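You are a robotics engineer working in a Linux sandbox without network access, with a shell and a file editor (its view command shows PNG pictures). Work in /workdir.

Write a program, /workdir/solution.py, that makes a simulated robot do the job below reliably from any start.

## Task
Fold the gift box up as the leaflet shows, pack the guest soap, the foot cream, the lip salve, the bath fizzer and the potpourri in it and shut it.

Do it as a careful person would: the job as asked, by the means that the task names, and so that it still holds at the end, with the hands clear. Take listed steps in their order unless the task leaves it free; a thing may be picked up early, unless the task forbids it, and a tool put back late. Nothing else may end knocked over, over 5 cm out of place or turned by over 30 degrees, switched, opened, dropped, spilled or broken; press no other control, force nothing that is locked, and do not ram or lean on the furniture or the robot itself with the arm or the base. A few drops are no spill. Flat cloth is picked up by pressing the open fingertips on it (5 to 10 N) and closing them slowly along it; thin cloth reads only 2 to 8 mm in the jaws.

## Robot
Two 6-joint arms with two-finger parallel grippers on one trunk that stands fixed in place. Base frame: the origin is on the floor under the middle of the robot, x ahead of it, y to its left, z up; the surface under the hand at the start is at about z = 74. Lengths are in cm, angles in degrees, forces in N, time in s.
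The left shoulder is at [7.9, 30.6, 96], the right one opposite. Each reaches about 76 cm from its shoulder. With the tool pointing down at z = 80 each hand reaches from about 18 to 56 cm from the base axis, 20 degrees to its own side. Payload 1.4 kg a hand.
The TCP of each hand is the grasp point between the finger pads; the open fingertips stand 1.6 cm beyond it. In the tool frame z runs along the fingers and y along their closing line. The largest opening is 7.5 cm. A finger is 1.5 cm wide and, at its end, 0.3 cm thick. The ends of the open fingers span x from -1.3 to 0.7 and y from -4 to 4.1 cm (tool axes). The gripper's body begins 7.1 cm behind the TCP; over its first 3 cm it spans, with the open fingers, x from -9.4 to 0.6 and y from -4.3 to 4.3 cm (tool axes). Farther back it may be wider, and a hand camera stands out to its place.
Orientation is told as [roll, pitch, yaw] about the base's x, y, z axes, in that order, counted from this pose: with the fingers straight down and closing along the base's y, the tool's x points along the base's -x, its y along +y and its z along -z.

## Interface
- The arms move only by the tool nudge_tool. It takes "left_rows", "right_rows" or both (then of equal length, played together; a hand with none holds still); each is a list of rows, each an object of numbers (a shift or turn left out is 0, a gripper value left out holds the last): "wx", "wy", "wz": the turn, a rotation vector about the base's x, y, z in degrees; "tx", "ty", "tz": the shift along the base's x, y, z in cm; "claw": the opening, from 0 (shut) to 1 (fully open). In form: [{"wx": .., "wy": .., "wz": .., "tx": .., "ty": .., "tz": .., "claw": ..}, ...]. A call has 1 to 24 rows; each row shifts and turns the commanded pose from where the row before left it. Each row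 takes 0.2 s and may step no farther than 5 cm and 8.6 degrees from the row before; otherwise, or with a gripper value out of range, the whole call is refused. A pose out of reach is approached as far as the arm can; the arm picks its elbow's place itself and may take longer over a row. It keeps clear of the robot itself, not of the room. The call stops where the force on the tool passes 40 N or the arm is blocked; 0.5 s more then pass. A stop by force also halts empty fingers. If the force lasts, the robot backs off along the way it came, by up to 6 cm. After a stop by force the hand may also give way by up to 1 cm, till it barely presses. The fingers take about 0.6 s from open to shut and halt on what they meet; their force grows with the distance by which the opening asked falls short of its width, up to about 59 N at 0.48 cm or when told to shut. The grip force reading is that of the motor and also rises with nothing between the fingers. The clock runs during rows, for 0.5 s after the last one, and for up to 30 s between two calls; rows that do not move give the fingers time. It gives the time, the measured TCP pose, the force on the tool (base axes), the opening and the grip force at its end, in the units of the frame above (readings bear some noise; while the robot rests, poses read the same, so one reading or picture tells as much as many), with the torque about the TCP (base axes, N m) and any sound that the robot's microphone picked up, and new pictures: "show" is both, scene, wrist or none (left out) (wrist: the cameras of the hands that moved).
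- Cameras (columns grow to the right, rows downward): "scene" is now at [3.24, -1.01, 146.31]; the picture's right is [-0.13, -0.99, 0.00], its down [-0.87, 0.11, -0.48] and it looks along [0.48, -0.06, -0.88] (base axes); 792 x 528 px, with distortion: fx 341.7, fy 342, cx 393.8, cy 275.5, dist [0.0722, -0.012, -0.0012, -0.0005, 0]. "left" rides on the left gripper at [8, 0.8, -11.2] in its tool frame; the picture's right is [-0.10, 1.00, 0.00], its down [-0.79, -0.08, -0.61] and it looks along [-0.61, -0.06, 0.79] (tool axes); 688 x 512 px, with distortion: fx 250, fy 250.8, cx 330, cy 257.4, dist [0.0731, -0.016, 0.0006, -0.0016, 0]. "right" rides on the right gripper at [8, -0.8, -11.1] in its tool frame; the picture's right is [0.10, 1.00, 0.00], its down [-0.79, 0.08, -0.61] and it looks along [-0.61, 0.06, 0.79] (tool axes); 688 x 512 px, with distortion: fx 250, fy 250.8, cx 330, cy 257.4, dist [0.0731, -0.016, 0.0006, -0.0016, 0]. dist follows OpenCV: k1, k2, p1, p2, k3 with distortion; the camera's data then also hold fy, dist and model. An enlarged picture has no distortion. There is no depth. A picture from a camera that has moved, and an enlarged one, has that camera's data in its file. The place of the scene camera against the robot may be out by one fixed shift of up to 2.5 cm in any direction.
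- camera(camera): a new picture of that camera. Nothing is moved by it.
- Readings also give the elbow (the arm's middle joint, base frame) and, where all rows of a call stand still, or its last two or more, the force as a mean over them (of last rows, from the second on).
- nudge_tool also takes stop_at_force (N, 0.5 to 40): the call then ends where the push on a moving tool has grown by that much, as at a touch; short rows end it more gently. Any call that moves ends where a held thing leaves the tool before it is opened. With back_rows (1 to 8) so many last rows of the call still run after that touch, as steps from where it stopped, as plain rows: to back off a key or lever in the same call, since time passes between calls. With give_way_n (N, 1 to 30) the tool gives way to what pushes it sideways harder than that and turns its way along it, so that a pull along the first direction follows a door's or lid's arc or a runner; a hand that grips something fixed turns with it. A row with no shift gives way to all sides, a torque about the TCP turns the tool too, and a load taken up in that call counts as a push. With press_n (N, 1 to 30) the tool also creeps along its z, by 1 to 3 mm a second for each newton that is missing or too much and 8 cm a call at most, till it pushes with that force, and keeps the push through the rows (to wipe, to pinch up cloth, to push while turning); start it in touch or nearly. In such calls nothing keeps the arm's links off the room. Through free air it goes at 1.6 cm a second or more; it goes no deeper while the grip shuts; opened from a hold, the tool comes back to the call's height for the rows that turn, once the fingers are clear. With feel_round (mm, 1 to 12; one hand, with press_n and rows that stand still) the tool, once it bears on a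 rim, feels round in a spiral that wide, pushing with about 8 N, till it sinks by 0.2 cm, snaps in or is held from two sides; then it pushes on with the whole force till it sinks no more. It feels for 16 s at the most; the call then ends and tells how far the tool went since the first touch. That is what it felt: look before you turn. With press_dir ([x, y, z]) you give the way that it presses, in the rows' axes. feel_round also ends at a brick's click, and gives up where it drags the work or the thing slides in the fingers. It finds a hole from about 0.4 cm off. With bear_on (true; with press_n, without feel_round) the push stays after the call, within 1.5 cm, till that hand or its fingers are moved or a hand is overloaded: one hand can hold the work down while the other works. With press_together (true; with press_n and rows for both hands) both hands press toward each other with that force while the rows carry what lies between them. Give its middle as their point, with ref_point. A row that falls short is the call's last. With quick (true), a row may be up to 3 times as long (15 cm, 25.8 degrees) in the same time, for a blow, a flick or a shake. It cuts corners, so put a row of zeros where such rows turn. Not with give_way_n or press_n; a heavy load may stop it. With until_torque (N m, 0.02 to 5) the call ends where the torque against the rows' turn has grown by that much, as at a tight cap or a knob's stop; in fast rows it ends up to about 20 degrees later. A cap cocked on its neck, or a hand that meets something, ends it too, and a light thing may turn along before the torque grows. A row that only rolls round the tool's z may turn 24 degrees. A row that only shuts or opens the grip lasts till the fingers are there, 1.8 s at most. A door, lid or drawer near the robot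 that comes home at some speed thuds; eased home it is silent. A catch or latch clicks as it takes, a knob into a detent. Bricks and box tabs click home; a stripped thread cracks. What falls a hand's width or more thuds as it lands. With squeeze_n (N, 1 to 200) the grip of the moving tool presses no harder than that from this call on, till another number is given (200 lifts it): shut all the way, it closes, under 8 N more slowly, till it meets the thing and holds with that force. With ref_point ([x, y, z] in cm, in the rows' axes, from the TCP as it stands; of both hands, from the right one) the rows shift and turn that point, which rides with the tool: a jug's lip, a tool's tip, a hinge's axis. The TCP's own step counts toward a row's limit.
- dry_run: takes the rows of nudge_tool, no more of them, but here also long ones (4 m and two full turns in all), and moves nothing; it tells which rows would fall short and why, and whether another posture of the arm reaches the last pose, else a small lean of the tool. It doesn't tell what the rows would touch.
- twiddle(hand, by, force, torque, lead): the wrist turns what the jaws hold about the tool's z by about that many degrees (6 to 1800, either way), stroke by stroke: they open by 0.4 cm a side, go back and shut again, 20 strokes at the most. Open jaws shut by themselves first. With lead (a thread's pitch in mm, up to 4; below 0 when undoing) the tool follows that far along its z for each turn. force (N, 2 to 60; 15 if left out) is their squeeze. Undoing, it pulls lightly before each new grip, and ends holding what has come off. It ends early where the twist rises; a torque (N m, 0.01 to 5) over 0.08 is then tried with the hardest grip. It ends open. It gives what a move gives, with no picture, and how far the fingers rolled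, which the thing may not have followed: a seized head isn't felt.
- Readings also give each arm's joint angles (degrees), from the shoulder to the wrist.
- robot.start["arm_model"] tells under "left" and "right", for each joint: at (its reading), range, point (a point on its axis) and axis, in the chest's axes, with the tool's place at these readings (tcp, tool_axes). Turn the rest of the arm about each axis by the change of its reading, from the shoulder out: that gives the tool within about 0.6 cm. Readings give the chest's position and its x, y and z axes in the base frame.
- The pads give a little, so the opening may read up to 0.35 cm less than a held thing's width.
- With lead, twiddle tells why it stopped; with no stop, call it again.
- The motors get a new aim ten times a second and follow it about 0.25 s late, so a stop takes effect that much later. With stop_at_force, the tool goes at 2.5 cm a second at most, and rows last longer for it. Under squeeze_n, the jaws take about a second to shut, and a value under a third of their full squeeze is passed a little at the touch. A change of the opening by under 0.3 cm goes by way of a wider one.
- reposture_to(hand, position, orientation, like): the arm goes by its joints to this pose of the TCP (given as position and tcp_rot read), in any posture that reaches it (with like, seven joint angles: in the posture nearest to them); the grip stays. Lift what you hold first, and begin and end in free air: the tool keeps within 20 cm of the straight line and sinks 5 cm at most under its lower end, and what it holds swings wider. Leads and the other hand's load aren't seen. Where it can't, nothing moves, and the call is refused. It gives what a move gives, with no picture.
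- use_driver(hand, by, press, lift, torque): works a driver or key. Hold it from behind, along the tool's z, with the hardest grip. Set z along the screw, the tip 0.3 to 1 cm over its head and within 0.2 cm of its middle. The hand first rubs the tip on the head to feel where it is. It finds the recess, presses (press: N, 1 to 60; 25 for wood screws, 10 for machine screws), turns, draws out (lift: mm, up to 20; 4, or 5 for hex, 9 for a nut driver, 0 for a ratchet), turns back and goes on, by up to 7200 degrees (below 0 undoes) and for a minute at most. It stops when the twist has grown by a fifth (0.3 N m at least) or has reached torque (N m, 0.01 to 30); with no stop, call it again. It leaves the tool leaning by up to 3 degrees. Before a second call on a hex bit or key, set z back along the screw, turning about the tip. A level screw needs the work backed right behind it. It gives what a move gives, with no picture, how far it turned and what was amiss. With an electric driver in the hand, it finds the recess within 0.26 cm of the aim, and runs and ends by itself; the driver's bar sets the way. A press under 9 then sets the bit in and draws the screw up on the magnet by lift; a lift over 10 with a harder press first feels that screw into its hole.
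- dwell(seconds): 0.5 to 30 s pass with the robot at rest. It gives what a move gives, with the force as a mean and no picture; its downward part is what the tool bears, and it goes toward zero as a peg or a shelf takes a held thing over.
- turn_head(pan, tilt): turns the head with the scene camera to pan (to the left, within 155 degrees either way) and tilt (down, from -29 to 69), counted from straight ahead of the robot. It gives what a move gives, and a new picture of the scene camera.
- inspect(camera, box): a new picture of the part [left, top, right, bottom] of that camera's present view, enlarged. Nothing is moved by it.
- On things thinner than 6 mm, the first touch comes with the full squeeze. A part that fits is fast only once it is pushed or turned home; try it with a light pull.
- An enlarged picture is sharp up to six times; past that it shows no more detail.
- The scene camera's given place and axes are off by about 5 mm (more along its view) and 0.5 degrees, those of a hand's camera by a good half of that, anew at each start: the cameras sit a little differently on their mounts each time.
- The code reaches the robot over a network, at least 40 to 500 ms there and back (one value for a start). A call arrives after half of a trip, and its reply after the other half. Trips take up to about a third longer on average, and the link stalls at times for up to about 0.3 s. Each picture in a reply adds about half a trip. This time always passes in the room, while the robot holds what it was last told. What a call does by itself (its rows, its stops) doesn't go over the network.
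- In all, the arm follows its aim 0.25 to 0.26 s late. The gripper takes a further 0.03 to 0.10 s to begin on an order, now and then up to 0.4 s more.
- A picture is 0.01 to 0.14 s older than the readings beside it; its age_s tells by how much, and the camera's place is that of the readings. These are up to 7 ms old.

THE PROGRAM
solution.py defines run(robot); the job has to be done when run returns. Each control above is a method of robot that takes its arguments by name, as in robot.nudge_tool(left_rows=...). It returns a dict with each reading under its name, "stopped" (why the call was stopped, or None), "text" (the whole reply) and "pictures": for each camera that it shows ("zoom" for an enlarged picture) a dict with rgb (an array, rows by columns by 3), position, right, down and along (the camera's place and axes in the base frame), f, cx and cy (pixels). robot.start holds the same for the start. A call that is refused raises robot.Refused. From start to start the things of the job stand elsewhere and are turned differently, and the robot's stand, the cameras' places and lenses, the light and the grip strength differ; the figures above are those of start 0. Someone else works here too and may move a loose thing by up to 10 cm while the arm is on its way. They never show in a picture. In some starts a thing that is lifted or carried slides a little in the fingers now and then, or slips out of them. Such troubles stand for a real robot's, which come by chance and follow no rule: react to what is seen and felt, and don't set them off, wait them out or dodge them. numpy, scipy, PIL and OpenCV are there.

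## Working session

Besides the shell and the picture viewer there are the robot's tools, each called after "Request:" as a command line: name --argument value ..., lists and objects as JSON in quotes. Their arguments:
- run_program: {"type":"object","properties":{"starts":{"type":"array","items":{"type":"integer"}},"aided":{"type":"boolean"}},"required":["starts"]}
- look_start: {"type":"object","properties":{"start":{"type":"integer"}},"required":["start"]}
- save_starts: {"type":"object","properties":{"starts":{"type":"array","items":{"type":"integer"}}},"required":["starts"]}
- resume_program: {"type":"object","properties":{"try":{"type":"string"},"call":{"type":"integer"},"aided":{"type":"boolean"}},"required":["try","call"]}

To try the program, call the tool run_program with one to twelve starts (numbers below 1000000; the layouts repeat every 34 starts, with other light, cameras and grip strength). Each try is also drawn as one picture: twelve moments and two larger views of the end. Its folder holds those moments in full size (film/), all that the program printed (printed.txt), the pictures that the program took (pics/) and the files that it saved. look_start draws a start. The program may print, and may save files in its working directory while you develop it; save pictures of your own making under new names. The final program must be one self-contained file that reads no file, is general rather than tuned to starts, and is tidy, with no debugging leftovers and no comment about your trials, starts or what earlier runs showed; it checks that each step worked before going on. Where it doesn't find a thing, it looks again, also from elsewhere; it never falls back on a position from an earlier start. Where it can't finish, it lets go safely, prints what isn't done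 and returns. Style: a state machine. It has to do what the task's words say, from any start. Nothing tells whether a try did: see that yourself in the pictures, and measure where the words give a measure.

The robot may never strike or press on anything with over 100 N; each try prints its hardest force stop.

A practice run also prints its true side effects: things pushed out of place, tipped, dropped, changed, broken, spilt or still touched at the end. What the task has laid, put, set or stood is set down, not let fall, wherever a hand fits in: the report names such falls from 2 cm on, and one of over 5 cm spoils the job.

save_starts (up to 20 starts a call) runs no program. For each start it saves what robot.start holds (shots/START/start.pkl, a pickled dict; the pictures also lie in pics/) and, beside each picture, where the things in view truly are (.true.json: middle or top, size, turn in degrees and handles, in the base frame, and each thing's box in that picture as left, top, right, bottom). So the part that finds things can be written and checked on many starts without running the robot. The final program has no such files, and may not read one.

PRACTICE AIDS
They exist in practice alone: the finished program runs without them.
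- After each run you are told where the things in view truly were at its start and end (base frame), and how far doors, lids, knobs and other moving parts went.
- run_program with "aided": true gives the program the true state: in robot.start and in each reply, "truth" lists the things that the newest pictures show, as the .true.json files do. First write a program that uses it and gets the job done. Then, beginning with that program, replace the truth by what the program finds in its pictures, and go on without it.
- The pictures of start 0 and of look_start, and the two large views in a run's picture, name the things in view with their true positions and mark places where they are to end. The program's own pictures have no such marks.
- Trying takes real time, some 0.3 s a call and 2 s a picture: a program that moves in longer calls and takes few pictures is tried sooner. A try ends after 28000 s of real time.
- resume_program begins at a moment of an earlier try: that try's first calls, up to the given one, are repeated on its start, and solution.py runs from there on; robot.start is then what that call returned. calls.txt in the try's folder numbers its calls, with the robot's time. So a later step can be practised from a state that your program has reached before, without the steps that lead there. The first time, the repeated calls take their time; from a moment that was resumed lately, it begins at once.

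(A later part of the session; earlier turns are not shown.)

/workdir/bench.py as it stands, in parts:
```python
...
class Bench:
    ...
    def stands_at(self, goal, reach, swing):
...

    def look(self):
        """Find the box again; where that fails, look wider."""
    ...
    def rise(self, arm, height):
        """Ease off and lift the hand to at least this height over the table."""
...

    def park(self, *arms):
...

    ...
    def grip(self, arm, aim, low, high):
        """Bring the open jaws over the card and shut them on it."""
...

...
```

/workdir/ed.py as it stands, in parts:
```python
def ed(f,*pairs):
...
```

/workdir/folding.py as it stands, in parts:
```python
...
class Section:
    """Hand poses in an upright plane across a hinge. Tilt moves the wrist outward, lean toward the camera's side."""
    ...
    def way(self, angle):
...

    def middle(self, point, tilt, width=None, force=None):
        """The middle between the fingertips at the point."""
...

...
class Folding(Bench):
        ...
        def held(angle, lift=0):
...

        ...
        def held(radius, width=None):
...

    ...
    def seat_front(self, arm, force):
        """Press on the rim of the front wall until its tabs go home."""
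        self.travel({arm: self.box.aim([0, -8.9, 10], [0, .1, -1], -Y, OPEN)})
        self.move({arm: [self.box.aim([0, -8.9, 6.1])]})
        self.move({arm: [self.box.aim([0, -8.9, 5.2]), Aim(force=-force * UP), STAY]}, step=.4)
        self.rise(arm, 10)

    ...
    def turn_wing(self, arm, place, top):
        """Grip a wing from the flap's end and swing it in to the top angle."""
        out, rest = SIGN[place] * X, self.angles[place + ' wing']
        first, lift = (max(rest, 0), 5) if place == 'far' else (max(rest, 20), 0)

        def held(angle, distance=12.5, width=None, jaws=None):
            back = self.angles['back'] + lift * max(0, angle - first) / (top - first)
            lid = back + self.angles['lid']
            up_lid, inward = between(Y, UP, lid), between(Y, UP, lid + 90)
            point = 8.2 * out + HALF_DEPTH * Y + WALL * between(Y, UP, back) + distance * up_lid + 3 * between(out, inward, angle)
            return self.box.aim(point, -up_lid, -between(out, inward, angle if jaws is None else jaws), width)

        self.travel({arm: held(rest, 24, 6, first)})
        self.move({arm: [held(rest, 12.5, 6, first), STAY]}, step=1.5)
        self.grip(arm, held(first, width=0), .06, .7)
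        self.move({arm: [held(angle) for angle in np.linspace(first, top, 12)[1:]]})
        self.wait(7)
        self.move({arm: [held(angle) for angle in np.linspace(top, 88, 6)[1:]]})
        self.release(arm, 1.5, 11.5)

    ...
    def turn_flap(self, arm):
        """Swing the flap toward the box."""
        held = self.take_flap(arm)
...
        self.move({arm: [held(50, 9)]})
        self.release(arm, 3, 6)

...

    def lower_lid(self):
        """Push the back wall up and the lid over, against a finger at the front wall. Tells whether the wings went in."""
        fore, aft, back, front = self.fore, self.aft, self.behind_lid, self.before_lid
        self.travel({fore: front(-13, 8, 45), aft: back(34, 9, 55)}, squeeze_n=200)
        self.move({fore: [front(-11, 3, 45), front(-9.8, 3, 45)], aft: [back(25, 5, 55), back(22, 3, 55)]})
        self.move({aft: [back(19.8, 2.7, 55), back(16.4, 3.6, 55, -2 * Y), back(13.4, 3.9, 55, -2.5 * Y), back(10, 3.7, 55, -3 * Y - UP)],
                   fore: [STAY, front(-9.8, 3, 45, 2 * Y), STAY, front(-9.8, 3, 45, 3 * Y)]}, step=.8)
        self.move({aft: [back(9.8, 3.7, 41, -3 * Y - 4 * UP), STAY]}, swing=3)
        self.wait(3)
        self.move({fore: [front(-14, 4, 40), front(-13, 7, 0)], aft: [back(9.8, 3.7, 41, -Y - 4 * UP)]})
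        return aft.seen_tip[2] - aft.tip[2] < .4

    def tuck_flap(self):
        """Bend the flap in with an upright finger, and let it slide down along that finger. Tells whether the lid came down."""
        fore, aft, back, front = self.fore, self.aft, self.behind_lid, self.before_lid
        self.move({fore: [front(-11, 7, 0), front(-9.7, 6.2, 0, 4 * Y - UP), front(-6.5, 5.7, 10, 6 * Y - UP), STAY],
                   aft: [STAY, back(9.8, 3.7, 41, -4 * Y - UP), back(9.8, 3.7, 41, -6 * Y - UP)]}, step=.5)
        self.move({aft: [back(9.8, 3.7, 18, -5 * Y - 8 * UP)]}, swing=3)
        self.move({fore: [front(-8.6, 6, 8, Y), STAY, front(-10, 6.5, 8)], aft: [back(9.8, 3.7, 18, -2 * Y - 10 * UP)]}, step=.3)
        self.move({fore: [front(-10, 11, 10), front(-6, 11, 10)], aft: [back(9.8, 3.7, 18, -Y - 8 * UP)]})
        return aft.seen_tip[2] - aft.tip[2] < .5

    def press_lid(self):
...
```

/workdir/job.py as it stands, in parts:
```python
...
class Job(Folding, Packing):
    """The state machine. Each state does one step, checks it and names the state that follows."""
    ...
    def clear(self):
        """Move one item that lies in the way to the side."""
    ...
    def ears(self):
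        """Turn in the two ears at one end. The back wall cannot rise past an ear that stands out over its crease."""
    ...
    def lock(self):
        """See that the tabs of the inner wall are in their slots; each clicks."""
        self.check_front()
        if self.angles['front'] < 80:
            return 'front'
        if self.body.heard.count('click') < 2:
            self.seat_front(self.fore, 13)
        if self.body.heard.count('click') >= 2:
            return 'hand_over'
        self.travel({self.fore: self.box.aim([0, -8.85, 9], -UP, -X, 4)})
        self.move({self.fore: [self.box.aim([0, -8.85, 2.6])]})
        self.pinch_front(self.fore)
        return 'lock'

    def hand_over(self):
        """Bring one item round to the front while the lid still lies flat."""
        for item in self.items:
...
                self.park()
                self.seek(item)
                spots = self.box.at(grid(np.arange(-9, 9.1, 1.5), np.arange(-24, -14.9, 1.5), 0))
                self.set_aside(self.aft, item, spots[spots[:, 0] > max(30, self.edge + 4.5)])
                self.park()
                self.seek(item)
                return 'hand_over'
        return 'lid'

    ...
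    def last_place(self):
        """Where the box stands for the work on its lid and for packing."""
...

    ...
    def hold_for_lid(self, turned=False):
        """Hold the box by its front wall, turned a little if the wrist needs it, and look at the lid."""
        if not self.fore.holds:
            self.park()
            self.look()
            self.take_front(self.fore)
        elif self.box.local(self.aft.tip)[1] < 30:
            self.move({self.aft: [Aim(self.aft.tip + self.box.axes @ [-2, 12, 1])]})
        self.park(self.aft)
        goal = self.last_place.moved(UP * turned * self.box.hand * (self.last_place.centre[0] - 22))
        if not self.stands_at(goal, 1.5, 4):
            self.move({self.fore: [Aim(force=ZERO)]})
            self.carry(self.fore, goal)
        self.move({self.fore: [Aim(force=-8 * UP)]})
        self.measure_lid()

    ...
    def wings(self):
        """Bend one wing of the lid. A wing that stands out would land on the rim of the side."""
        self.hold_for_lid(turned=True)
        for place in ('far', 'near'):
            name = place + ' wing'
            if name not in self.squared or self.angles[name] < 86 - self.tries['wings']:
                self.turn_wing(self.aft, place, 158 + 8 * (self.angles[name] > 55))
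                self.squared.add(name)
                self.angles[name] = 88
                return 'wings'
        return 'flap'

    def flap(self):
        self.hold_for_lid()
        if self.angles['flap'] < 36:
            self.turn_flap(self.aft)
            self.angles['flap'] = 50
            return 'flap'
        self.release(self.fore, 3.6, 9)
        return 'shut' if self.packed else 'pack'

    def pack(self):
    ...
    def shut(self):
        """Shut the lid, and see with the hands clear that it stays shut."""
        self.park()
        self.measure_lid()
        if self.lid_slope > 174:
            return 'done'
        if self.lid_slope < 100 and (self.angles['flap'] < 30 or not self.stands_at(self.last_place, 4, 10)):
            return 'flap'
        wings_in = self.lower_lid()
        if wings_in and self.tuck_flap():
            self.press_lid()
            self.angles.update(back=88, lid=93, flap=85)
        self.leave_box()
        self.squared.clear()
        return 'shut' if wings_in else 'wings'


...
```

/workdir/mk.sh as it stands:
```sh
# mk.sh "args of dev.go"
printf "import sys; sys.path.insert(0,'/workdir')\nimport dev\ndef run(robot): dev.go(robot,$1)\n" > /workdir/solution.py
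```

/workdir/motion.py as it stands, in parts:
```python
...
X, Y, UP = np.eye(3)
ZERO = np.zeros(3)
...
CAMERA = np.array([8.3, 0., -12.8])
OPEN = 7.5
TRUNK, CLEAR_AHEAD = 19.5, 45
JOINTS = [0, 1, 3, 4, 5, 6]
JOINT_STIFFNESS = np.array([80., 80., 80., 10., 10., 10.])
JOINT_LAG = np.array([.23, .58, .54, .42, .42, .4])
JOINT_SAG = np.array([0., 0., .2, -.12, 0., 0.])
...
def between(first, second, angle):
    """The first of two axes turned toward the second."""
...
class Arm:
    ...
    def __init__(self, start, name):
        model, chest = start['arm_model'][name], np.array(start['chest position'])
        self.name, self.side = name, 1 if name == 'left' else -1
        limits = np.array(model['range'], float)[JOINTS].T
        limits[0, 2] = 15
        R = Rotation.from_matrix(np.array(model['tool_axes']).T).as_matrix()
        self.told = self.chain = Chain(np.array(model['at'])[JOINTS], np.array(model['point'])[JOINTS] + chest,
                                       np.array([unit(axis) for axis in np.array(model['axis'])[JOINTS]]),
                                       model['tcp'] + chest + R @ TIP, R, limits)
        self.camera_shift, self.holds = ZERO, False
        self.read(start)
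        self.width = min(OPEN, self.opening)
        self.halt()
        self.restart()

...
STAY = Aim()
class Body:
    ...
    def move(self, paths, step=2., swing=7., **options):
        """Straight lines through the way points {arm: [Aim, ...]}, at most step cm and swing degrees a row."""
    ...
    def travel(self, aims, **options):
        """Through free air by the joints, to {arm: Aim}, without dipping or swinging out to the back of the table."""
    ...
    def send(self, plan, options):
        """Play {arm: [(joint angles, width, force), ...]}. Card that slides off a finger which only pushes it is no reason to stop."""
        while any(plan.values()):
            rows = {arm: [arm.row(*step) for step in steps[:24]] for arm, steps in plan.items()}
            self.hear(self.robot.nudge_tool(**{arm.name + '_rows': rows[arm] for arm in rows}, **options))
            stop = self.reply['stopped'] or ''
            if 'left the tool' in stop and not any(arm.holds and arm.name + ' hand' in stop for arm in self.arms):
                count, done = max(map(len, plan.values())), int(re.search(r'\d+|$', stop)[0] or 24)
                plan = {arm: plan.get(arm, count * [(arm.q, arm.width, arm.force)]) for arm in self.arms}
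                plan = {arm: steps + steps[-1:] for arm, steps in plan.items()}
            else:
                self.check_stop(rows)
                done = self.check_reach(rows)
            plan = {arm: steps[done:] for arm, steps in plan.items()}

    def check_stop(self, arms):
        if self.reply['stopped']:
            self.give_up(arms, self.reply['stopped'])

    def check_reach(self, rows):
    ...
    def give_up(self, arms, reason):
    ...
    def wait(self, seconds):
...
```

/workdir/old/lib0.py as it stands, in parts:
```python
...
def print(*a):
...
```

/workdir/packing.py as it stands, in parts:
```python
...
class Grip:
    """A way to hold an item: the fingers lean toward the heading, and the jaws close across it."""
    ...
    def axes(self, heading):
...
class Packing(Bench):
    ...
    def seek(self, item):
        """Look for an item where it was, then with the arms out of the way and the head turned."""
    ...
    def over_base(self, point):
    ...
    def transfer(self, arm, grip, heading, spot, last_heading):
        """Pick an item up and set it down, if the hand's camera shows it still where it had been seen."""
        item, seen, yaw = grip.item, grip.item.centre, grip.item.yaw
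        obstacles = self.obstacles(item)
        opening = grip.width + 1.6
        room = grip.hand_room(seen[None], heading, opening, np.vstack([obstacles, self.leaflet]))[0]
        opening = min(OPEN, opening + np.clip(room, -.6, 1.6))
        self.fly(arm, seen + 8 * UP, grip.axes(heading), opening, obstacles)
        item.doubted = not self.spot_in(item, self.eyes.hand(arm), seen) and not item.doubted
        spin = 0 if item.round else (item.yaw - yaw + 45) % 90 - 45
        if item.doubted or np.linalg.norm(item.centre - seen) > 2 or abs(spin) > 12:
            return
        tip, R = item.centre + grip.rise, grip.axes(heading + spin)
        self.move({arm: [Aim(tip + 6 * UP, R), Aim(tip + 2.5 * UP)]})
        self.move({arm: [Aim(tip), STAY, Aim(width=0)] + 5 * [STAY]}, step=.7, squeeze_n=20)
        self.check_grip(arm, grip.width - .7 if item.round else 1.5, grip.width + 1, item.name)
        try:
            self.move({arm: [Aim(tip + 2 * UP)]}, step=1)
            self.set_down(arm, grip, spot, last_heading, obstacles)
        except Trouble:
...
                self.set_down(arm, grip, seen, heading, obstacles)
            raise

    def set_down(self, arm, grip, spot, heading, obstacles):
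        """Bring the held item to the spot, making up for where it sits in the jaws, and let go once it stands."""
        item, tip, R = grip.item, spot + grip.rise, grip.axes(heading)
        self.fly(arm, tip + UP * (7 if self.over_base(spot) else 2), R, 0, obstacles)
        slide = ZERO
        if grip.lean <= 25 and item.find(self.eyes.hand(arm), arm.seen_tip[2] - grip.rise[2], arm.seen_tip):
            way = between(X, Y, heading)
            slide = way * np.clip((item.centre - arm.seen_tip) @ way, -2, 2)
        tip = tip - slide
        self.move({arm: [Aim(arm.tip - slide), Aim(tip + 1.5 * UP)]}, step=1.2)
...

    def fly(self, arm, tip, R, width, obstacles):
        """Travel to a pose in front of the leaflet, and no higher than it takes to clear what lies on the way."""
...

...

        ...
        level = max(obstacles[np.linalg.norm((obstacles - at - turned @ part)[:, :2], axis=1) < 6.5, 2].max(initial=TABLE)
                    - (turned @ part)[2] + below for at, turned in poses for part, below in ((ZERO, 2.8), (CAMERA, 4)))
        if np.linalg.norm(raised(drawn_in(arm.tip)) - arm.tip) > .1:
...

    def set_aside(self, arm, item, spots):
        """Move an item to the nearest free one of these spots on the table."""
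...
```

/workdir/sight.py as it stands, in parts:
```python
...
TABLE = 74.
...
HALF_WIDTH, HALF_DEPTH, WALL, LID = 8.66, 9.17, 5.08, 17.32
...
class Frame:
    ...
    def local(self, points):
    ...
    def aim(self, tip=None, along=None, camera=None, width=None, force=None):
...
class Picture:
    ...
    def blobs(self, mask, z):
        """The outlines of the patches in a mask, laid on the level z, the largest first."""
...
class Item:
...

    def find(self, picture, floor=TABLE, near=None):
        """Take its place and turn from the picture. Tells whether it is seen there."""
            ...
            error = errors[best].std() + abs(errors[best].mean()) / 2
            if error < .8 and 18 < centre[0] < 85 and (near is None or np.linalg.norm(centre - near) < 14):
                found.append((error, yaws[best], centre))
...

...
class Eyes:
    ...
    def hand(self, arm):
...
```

View /tmp/a.png

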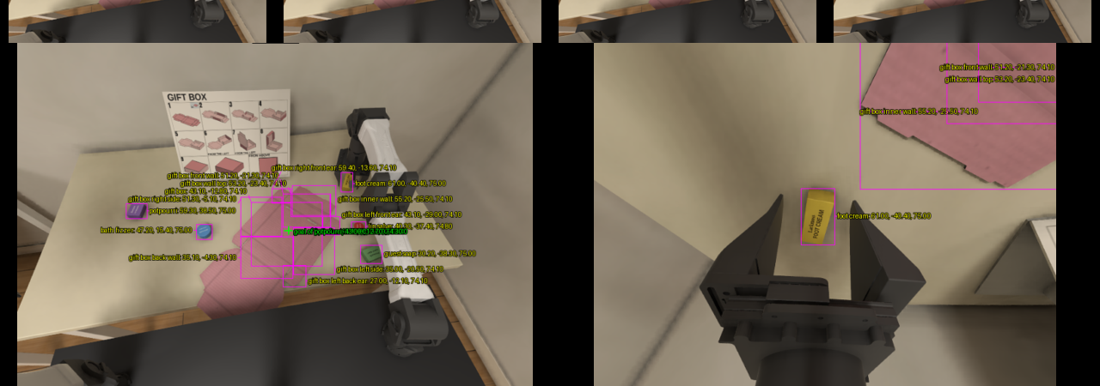

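```bash
cd /workdir && cat > solution.py <<'E'
import sys; sys.path.insert(0,'/workdir')
from job import *
np.set_printoptions(suppress=True,precision=1,linewidth=200)
def run(robot):
    j=Job(robot);a=j.body.arms[1];i=j.items[3]
    for lean,step in((40,2.5),(30,2.5),(24,2.5),(19,2.5),(19,.8),(15,.8)):
        j.park();g=Grip(i,180,lean);R=g.axes(332)
        j.travel({a:Aim([45,-36.6,82],R,6.2)});j.move({a:[Aim([60.7,-39.2,82])]},step=step);o=''
        for n in range(3):
            p=j.eyes.hand(a);b=p.blobs((p.blue<-.28)&(p.red<.16),75)[0];r=cv2.minAreaRect(b)
            o+=f' x{r[0][0]:.1f} F{j.body.reply["right_force"][0]:.0f}'
        print(lean,step,a.q,a.seen_q[1:4],o,j.body.reply['right_elbow'])
E
```

```text
(no output)
```

Request:
run_program --starts '[11]' --aided true

```text
start 11: the program crashed; ended at 69 s after 35 calls; force stops 1, the hardest at 40 N; side effects: none; picture: runs/062_start11/film.png
truly, at the start (base frame, cm): gift box middle [43.1, -12.8, 74.1], turned 44.0 degrees; guest soap middle [30.2, -38.3, 75.0], turned 104.0 degrees; gift box inside top [43.0, -12.7, 74.3], turned 44.0 degrees; foot cream middle [61.0, -40.4, 75.0], turned 150.0 degrees; lip salve middle [40.3, -37.4, 74.8], turned -17.0 degrees; bath fizzer middle [47.2, 15.4, 75.0], turned -73.0 degrees; potpourri middle [59.3, 38.5, 75.0], turned -12.0 degrees; gift box lid middle [27.3, 3.8, 74.1], turned to -0.0 degrees (shut 90.0, open 0.0); gift box left side middle [35.0, -20.5, 74.1], turned to 0.0 degrees (shut 90.0, open 0.0); gift box left front ear middle [43.1, -29.0, 74.1], turned to -0.0 degrees (shut 90.0, open 0.0); gift box lid flap middle [19.9, 11.6, 74.1], turned to 0.0 degrees (shut 90.0, open 0.0); gift box right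 lid wing middle [34.5, 11.1, 74.1], turned to 0.0 degrees (shut 90.0, open 0.0); gift box left lid wing middle [19.7, -3.0, 74.1], turned to 0.0 degrees (shut 90.0, open 0.0); gift box back wall middle [35.1, -4.3, 74.1], turned to -0.0 degrees (shut 90.0, open 0.0); gift box front wall middle [51.2, -21.3, 74.1], turned to -0.0 degrees (shut 90.0, open 0.0); gift box right back ear middle [43.2, 3.4, 74.1], turned to 0.0 degrees (shut 90.0, open 0.0)
truly, at the end (base frame, cm): gift box middle [43.1, -12.8, 74.1], turned 44.0 degrees; guest soap middle [30.2, -38.3, 75.0], turned 104.0 degrees; gift box inside top [43.0, -12.7, 74.3], turned 44.0 degrees; foot cream middle [61.0, -40.4, 75.0], turned 150.0 degrees; lip salve middle [40.3, -37.4, 74.8], turned -17.0 degrees; bath fizzer middle [47.2, 15.4, 75.0], turned -73.0 degrees; potpourri middle [59.3, 38.5, 75.0], turned -12.0 degrees; gift box inner wall middle [55.2, -25.5, 74.1], turned to -0.0 degrees (shut 90.0, open 0.0); gift box wall top middle [53.2, -23.4, 74.1], turned to -0.0 degrees (shut 90.0, open 0.0); gift box left front ear middle [43.1, -29.0, 74.1], turned to -0.0 degrees (shut 90.0, open 0.0); gift box front wall middle [51.2, -21.3, 74.1], turned to -0.0 degrees (shut 90.0, open 0.0); gift box right front ear middle [59.4, -13.6, 74.1], turned to -0.0 degrees (shut 90.0, open 0.0); gift box left side middle [35.0, -20.5, 74.1], turned to 0.0 degrees (shut 90.0, open 0.0); gift box right side middle [51.3, -5.1, 74.1], turned to -0.0 degrees (shut 90.0, open 0.0); gift box left back ear middle [27.0, -12.1, 74.1], turned to 0.0 degrees (shut 90.0, open 0.0); gift box back wall middle [35.1, -4.3, 74.1], turned to -0.0 degrees (shut 90.0, open 0.0)
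truly, parts that move: gift box lid turns from 90 (shut) to 0 (open) degrees: -0 at the start, -0 to -0 on the way, -0 at the end; gift box left side turns from 90 (shut) to 0 (open) degrees: 0 at the start, 0 to 0 on the way, 0 at the end; gift box left front ear turns from 90 (shut) to 0 (open) degrees: -0 at the start, -0 to -0 on the way, -0 at the end; gift box lid flap turns from 90 (shut) to 0 (open) degrees: 0 at the start, 0 to 0 on the way, 0 at the end; gift box right lid wing turns from 90 (shut) to 0 (open) degrees: 0 at the start, 0 to 0 on the way, 0 at the end; gift box left lid wing turns from 90 (shut) to 0 (open) degrees: 0 at the start, 0 to 0 on the way, 0 at the end; gift box back wall turns from 90 (shut) to 0 (open) degrees: -0 at the start, -0 to -0 on the way, -0 at the end; gift box front wall turns from 90 (shut) to 0 (open) degrees: -0 at the start, -0 to -0 on the way, -0 at the end
40 2.5 [ -6.2  43.2  86.   12.9 103.8  17. ] [42.8 86.5 12.4]  x63.7 F-6 x63.9 F-7 x63.9 F-7 [25.8, -32.1, 115.39]
30 2.5 [ -7.5  50.3  68.4  32.9 100.1  17.9] [49.9 68.9 32.3]  x63.3 F-8 x63.3 F-8 x63.3 F-8 [27.99, -32.91, 113.0]
24 2.5 [-8.3 56.9 54.3 46.  97.9 18.2] [56.3 55.  45.5]  x62.9 F-9 x63.0 F-9 x63.0 F-8 [29.71, -33.39, 110.71]
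19 2.5 [-8.8 65.4 37.  59.6 96.1 18.2] [64.5 38.1 58.9]  x63.1 F-14 x63.1 F-13 x63.0 F-13 [31.52, -33.99, 107.4]
19 0.8 [-8.8 65.4 37.  59.6 96.1 18.2] [65.7 36.6 59.9]  x63.2 F-11 x63.2 F-11 x63.2 F-11 [31.8, -33.91, 106.9]
Traceback (most recent call last):
  File "solution.py", line 10, in run
    p=j.eyes.hand(a);b=p.blobs((p.blue<-.28)&(p.red<.16),75)[0];r=cv2.minAreaRect(b)
  File "/workdir/sight.py", line 305, in hand
    self.body.move({arm: [STAY]}, show='wrist')
    ~~~~~~~~~~~~~~^^^^^^^^^^^^^^^^^^^^^^^^^^^^^
  File "/workdir/motion.py", line 236, in move
    self.send(plan, options)
    ~~~~~~~~~^^^^^^^^^^^^^^^
  File "/workdir/motion.py", line 282, in send
    self.check_stop(rows)
    ~~~~~~~~~~~~~~~^^^^^^
  File "/workdir/motion.py", line 288, in check_stop
    self.give_up(arms, self.reply['stopped'])
    ~~~~~~~~~~~~^^^^^^^^^^^^^^^^^^^^^^^^^^^^^
  File "/workdir/motion.py", line 307, in give_up
    raise Trouble(reason)
motion.Trouble: stopped in row 1 (right hand): the force on the tool passed its limit at 40 N (the readings are from after the stop); the commanded pose is now the measured one
```

```bash
cd /workdir; python3 - <<'E'
from ed import ed
ed('motion.py',"limits[0, 2] = 15","limits[0, 2] = LEAST_ELBOW",
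"JOINTS = [0, 1, 3, 4, 5, 6]\n","JOINTS = [0, 1, 3, 4, 5, 6]\nLEAST_ELBOW = 34\n",
"""        if self.reply['stopped']:
            self.give_up(arms, self.reply['stopped'])
""","""        stop = self.reply['stopped']
        if stop:
            for arm in self.arms:
                arm.holds &= not ('left the tool' in stop and arm.name + ' hand' in stop)
            self.give_up(arms, stop)
""")
ed('sight.py',"def find(self, picture, floor=TABLE, near=None):","def find(self, picture, floor=TABLE, near=None, within=14):",
"np.linalg.norm(centre - near) < 14","np.linalg.norm(centre - near) < within")
ed('packing.py',"arm.seen_tip[2] - grip.rise[2], arm.seen_tip)","arm.seen_tip[2] - grip.rise[2], arm.seen_tip, 3)",
"def fly(self, arm, tip, R, width, obstacles):","def fly(self, arm, tip, R, width, obstacles, hang=0):",
"((ZERO, 2.8), (CAMERA, 4))","((ZERO, 2.8 + hang), (CAMERA, 4))",
"(7 if self.over_base(spot) else 2), R, 0, obstacles)","(7.5 if self.over_base(spot) else 2), R, 0, obstacles, (item.size[0] - 4) / 2)",
"if arm.holds and arm.opening > 1.5:","if arm.holds:")
ed('folding.py',"def held(angle, distance=12.5,","def held(angle, distance=13,","+ 3 * between(out, inward, angle)","+ 3.6 * between(out, inward, angle)",
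"held(rest, 12.5, 6, first)","held(rest, 13, 6, first)",
"""        self.move({arm: [held(angle, sag) for angle, sag in np.linspace((self.angles['flap'], 0), (85, 15), 6)[1:]]})
        self.move({arm: [held(50, 9)]})
""","""        sag = np.clip(self.angles['back'] + self.angles['lid'] - 58, 0, 15)
        self.move({arm: [held(*pair) for pair in np.linspace((self.angles['flap'], 0), (85, sag), 6)[1:]]})
        self.move({arm: [held(50)]})
""",
'''    def lower_lid(self):
        """Push the back wall up and the lid over, against a finger at the front wall. Tells whether the wings went in."""
        fore, aft, back, front = self.fore, self.aft, self.behind_lid, self.before_lid
        self.travel({fore: front(-13, 8, 45), aft: back(34, 9, 55)}, squeeze_n=200)
        self.move({fore: [front(-11, 3, 45), front(-9.8, 3, 45)], aft: [back(25, 5, 55), back(22, 3, 55)]})
        self.move({aft: [back(19.8, 2.7, 55), back(16.4, 3.6, 55, -2 * Y), back(13.4, 3.9, 55, -2.5 * Y), back(10, 3.7, 55, -3 * Y - UP)],
                   fore: [STAY, front(-9.8, 3, 45, 2 * Y), STAY, front(-9.8, 3, 45, 3 * Y)]}, step=.8)
        self.move({aft: [back(9.8, 3.7, 41, -3 * Y - 4 * UP), STAY]}, swing=3)
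        self.wait(3)
        self.move({fore: [front(-14, 4, 40), front(-13, 7, 0)], aft: [back(9.8, 3.7, 41, -Y - 4 * UP)]})
''','''    def raise_back(self):
        """Push the back wall upright against a finger at the front wall, so that the wings will pass over the ears."""
        fore, aft, front = self.fore, self.aft, self.before_lid
        section, rest, lid = Section(self.box, Y, -X, ZERO, 12), self.angles['back'], min(self.angles['lid'], 45)

        def behind(back, push, off=0):
            point = HALF_DEPTH * Y + WALL * section.way(back) + section.way(back + lid - 20) + off * section.way(12)
            return section.middle(point, 60, 0, push * section.way(back + lid + 75))

        steps = np.linspace((rest, 0), (90, 4), 7)
        self.travel({fore: front(-13, 8, 45), aft: behind(rest, 0, 20)}, squeeze_n=200)
        self.move({fore: [front(-11, 3, 45), front(-9.7, 3, 45)], aft: [behind(rest, 0, 6), behind(rest, 0, 2)]})
        self.move({aft: [behind(*step) for step in steps], fore: [front(-9.7, 3, 45, push * Y) for _, push in steps]}, step=.6)
        self.wait(6)
        self.move({aft: [behind(75, 0), behind(55, 0, 2), behind(50, 0, 6)], fore: [front(-9.7, 3, 45)]})

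    def lower_lid(self):
        """Push the back wall up and the lid over with the two fingers of one hand. Tells whether the wings went in."""
        fore, aft, back, front = self.fore, self.aft, self.behind_lid, self.before_lid
        self.move({aft: [back(21, 3, 60)]})
        self.move({aft: [back(19, 3, 60), back(16, 3.4, 60, -2 * Y), back(13, 3.8, 60, -3 * Y), back(10, 3.7, 58, -4.5 * Y - UP)],
                   fore: [front(-9.7, 3, 45, push * Y) for push in (0, 2, 3, 4.5)]}, step=.8)
        self.move({aft: [back(9.8, 3.7, 41, -4 * Y - 4 * UP), STAY]}, swing=3)
        self.wait(3)
        self.move({fore: [front(-10.5, 3, 45), front(-17, 5, 40)], aft: [back(9.8, 3.7, 41, -Y - 4 * UP)]})
        self.angles.update(back=89, lid=64)
        self.look()
        self.move({fore: [front(-13, 7, 0)], aft: [back(9.8, 3.7, 41, -Y - 4 * UP)]})
''',
"        return aft.seen_tip[2] - aft.tip[2] < .5\n","""        self.move({fore: [front(-6, 6.4, 10)]}, step=.8)
        return fore.seen_tip[2] - fore.tip[2] < .7
""",
"[0, .1, -1], -Y, OPEN","-UP, -Y, OPEN","aim([0, -8.9, 10]","aim([0, -8.7, 10]","aim([0, -8.9, 6.1])","aim([0, -8.7, 6.1])","aim([0, -8.9, 5.2])","aim([0, -8.7, 5.2])")
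ed('job.py',"(self.last_place.centre[0] - 22)","(self.last_place.centre[0] - 19)",
"< 86 - self.tries['wings']:","< 80 - self.tries['wings']:",
"""        if self.lid_slope < 100 and (self.angles['flap'] < 30 or not self.stands_at(self.last_place, 4, 10)):
            return 'flap'
        wings_in = self.lower_lid()
        if wings_in and self.tuck_flap():
""","""        if self.lid_slope < 42:
            return 'lid'
        if self.lid_slope < 100 and (self.angles['flap'] < 30 or not self.stands_at(self.last_place, 4, 10)):
            return 'flap'
        self.raise_back()
        if self.lower_lid() and self.tuck_flap():
""","""        self.squared.clear()
        return 'shut' if wings_in else 'wings'
""","""        return 'shut'
""",
"""        if self.body.heard.count('click') < 2:
            self.seat_front(self.fore, 13)
""","""        self.seat_front(self.fore, 22)
""",
"""            if self.box.local(item.centre)[1] > -HALF_DEPTH:
                self.park()
                self.seek(item)
""","""            if self.box.local(item.centre)[1] > -HALF_DEPTH:
                self.park()
                self.seek(item)
                arm = self.body.arms[int(item.centre[1] < 0)]
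""","self.set_aside(self.aft, item, spots[spots[:, 0] > max(30","self.set_aside(arm, item, spots[spots[:, 0] > max(30")
E
(python3 mock.py s 0 1 2 3 4 5 6 7 8 9 & python3 mock.py s 10 11 12 13 14 15 16 17 18 19; wait) 2>&1 | sed -E 's/ (near_s|far_si|square|front)\.[a-z_]+:[0-9]+=[45][.0-9a-z-]+//g' | cut -c1-400
```

```text
10 done t=917 {'hold_for_lid:291 deg': 7, 'turn_flap:253 deg': 5} lid.crease_lidl:210=4.4cam-fore flap.turn_flapl:253=3.4j5-j5
11 done t=895 {} 
12 done t=890 {} 
13 done t=884 {} 
14 done t=920 {} 
15 done t=944 {'roll_side:73 deg': 6, 'turn_flap:254 deg': 4} LEAFpack.transferr:122=4.3fing LEAFpack.flyr:162=4.9fing
16 done t=870 {'fly:162 deg': 4} 
17 done t=868 {} 
18 done t=876 {} 
19 done t=925 {} 
0 done t=891 {'hold_for_lid:291 deg': 7, 'turn_flap:253 deg': 5} lid.crease_lidl:210=4.4cam-fore flap.turn_flapl:253=3.4j5-j5
1 done t=879 {} LEAFnear_s.pressl:76=1.6body LEAFnear_s.risel:59=1.6body LEAFears.turn_earl:118=4.9fing
2 done t=891 {} 
3 done t=916 {} LEAFpack.flyr:162=2.9body LEAFpack.transferr:122=2.3body
4 done t=886 {} 
5 done t=903 {} LEAFclear.transferl:122=4.6body LEAFclear.flyr:162=2.8body LEAFclear.transferr:122=2.5body LEAFnear_s.pressl:76=4.1body LEAFnear_s.risel:59=4.1body
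6 done t=948 {'roll_side:73 deg': 5, 'turn_flap:254 deg': 4} 
7 done t=915 {} lid.crease_lidr:210=4.4cam-fore flap.turn_flapr:253=3.4j5-j5
8 done t=918 {} LEAFpack.flyr:162=3.3body
9 done t=903 {} 
```

```bash
cd /workdir && sh mk.sh "limit=1900,troubles=4"
```

```text
(no output)
```

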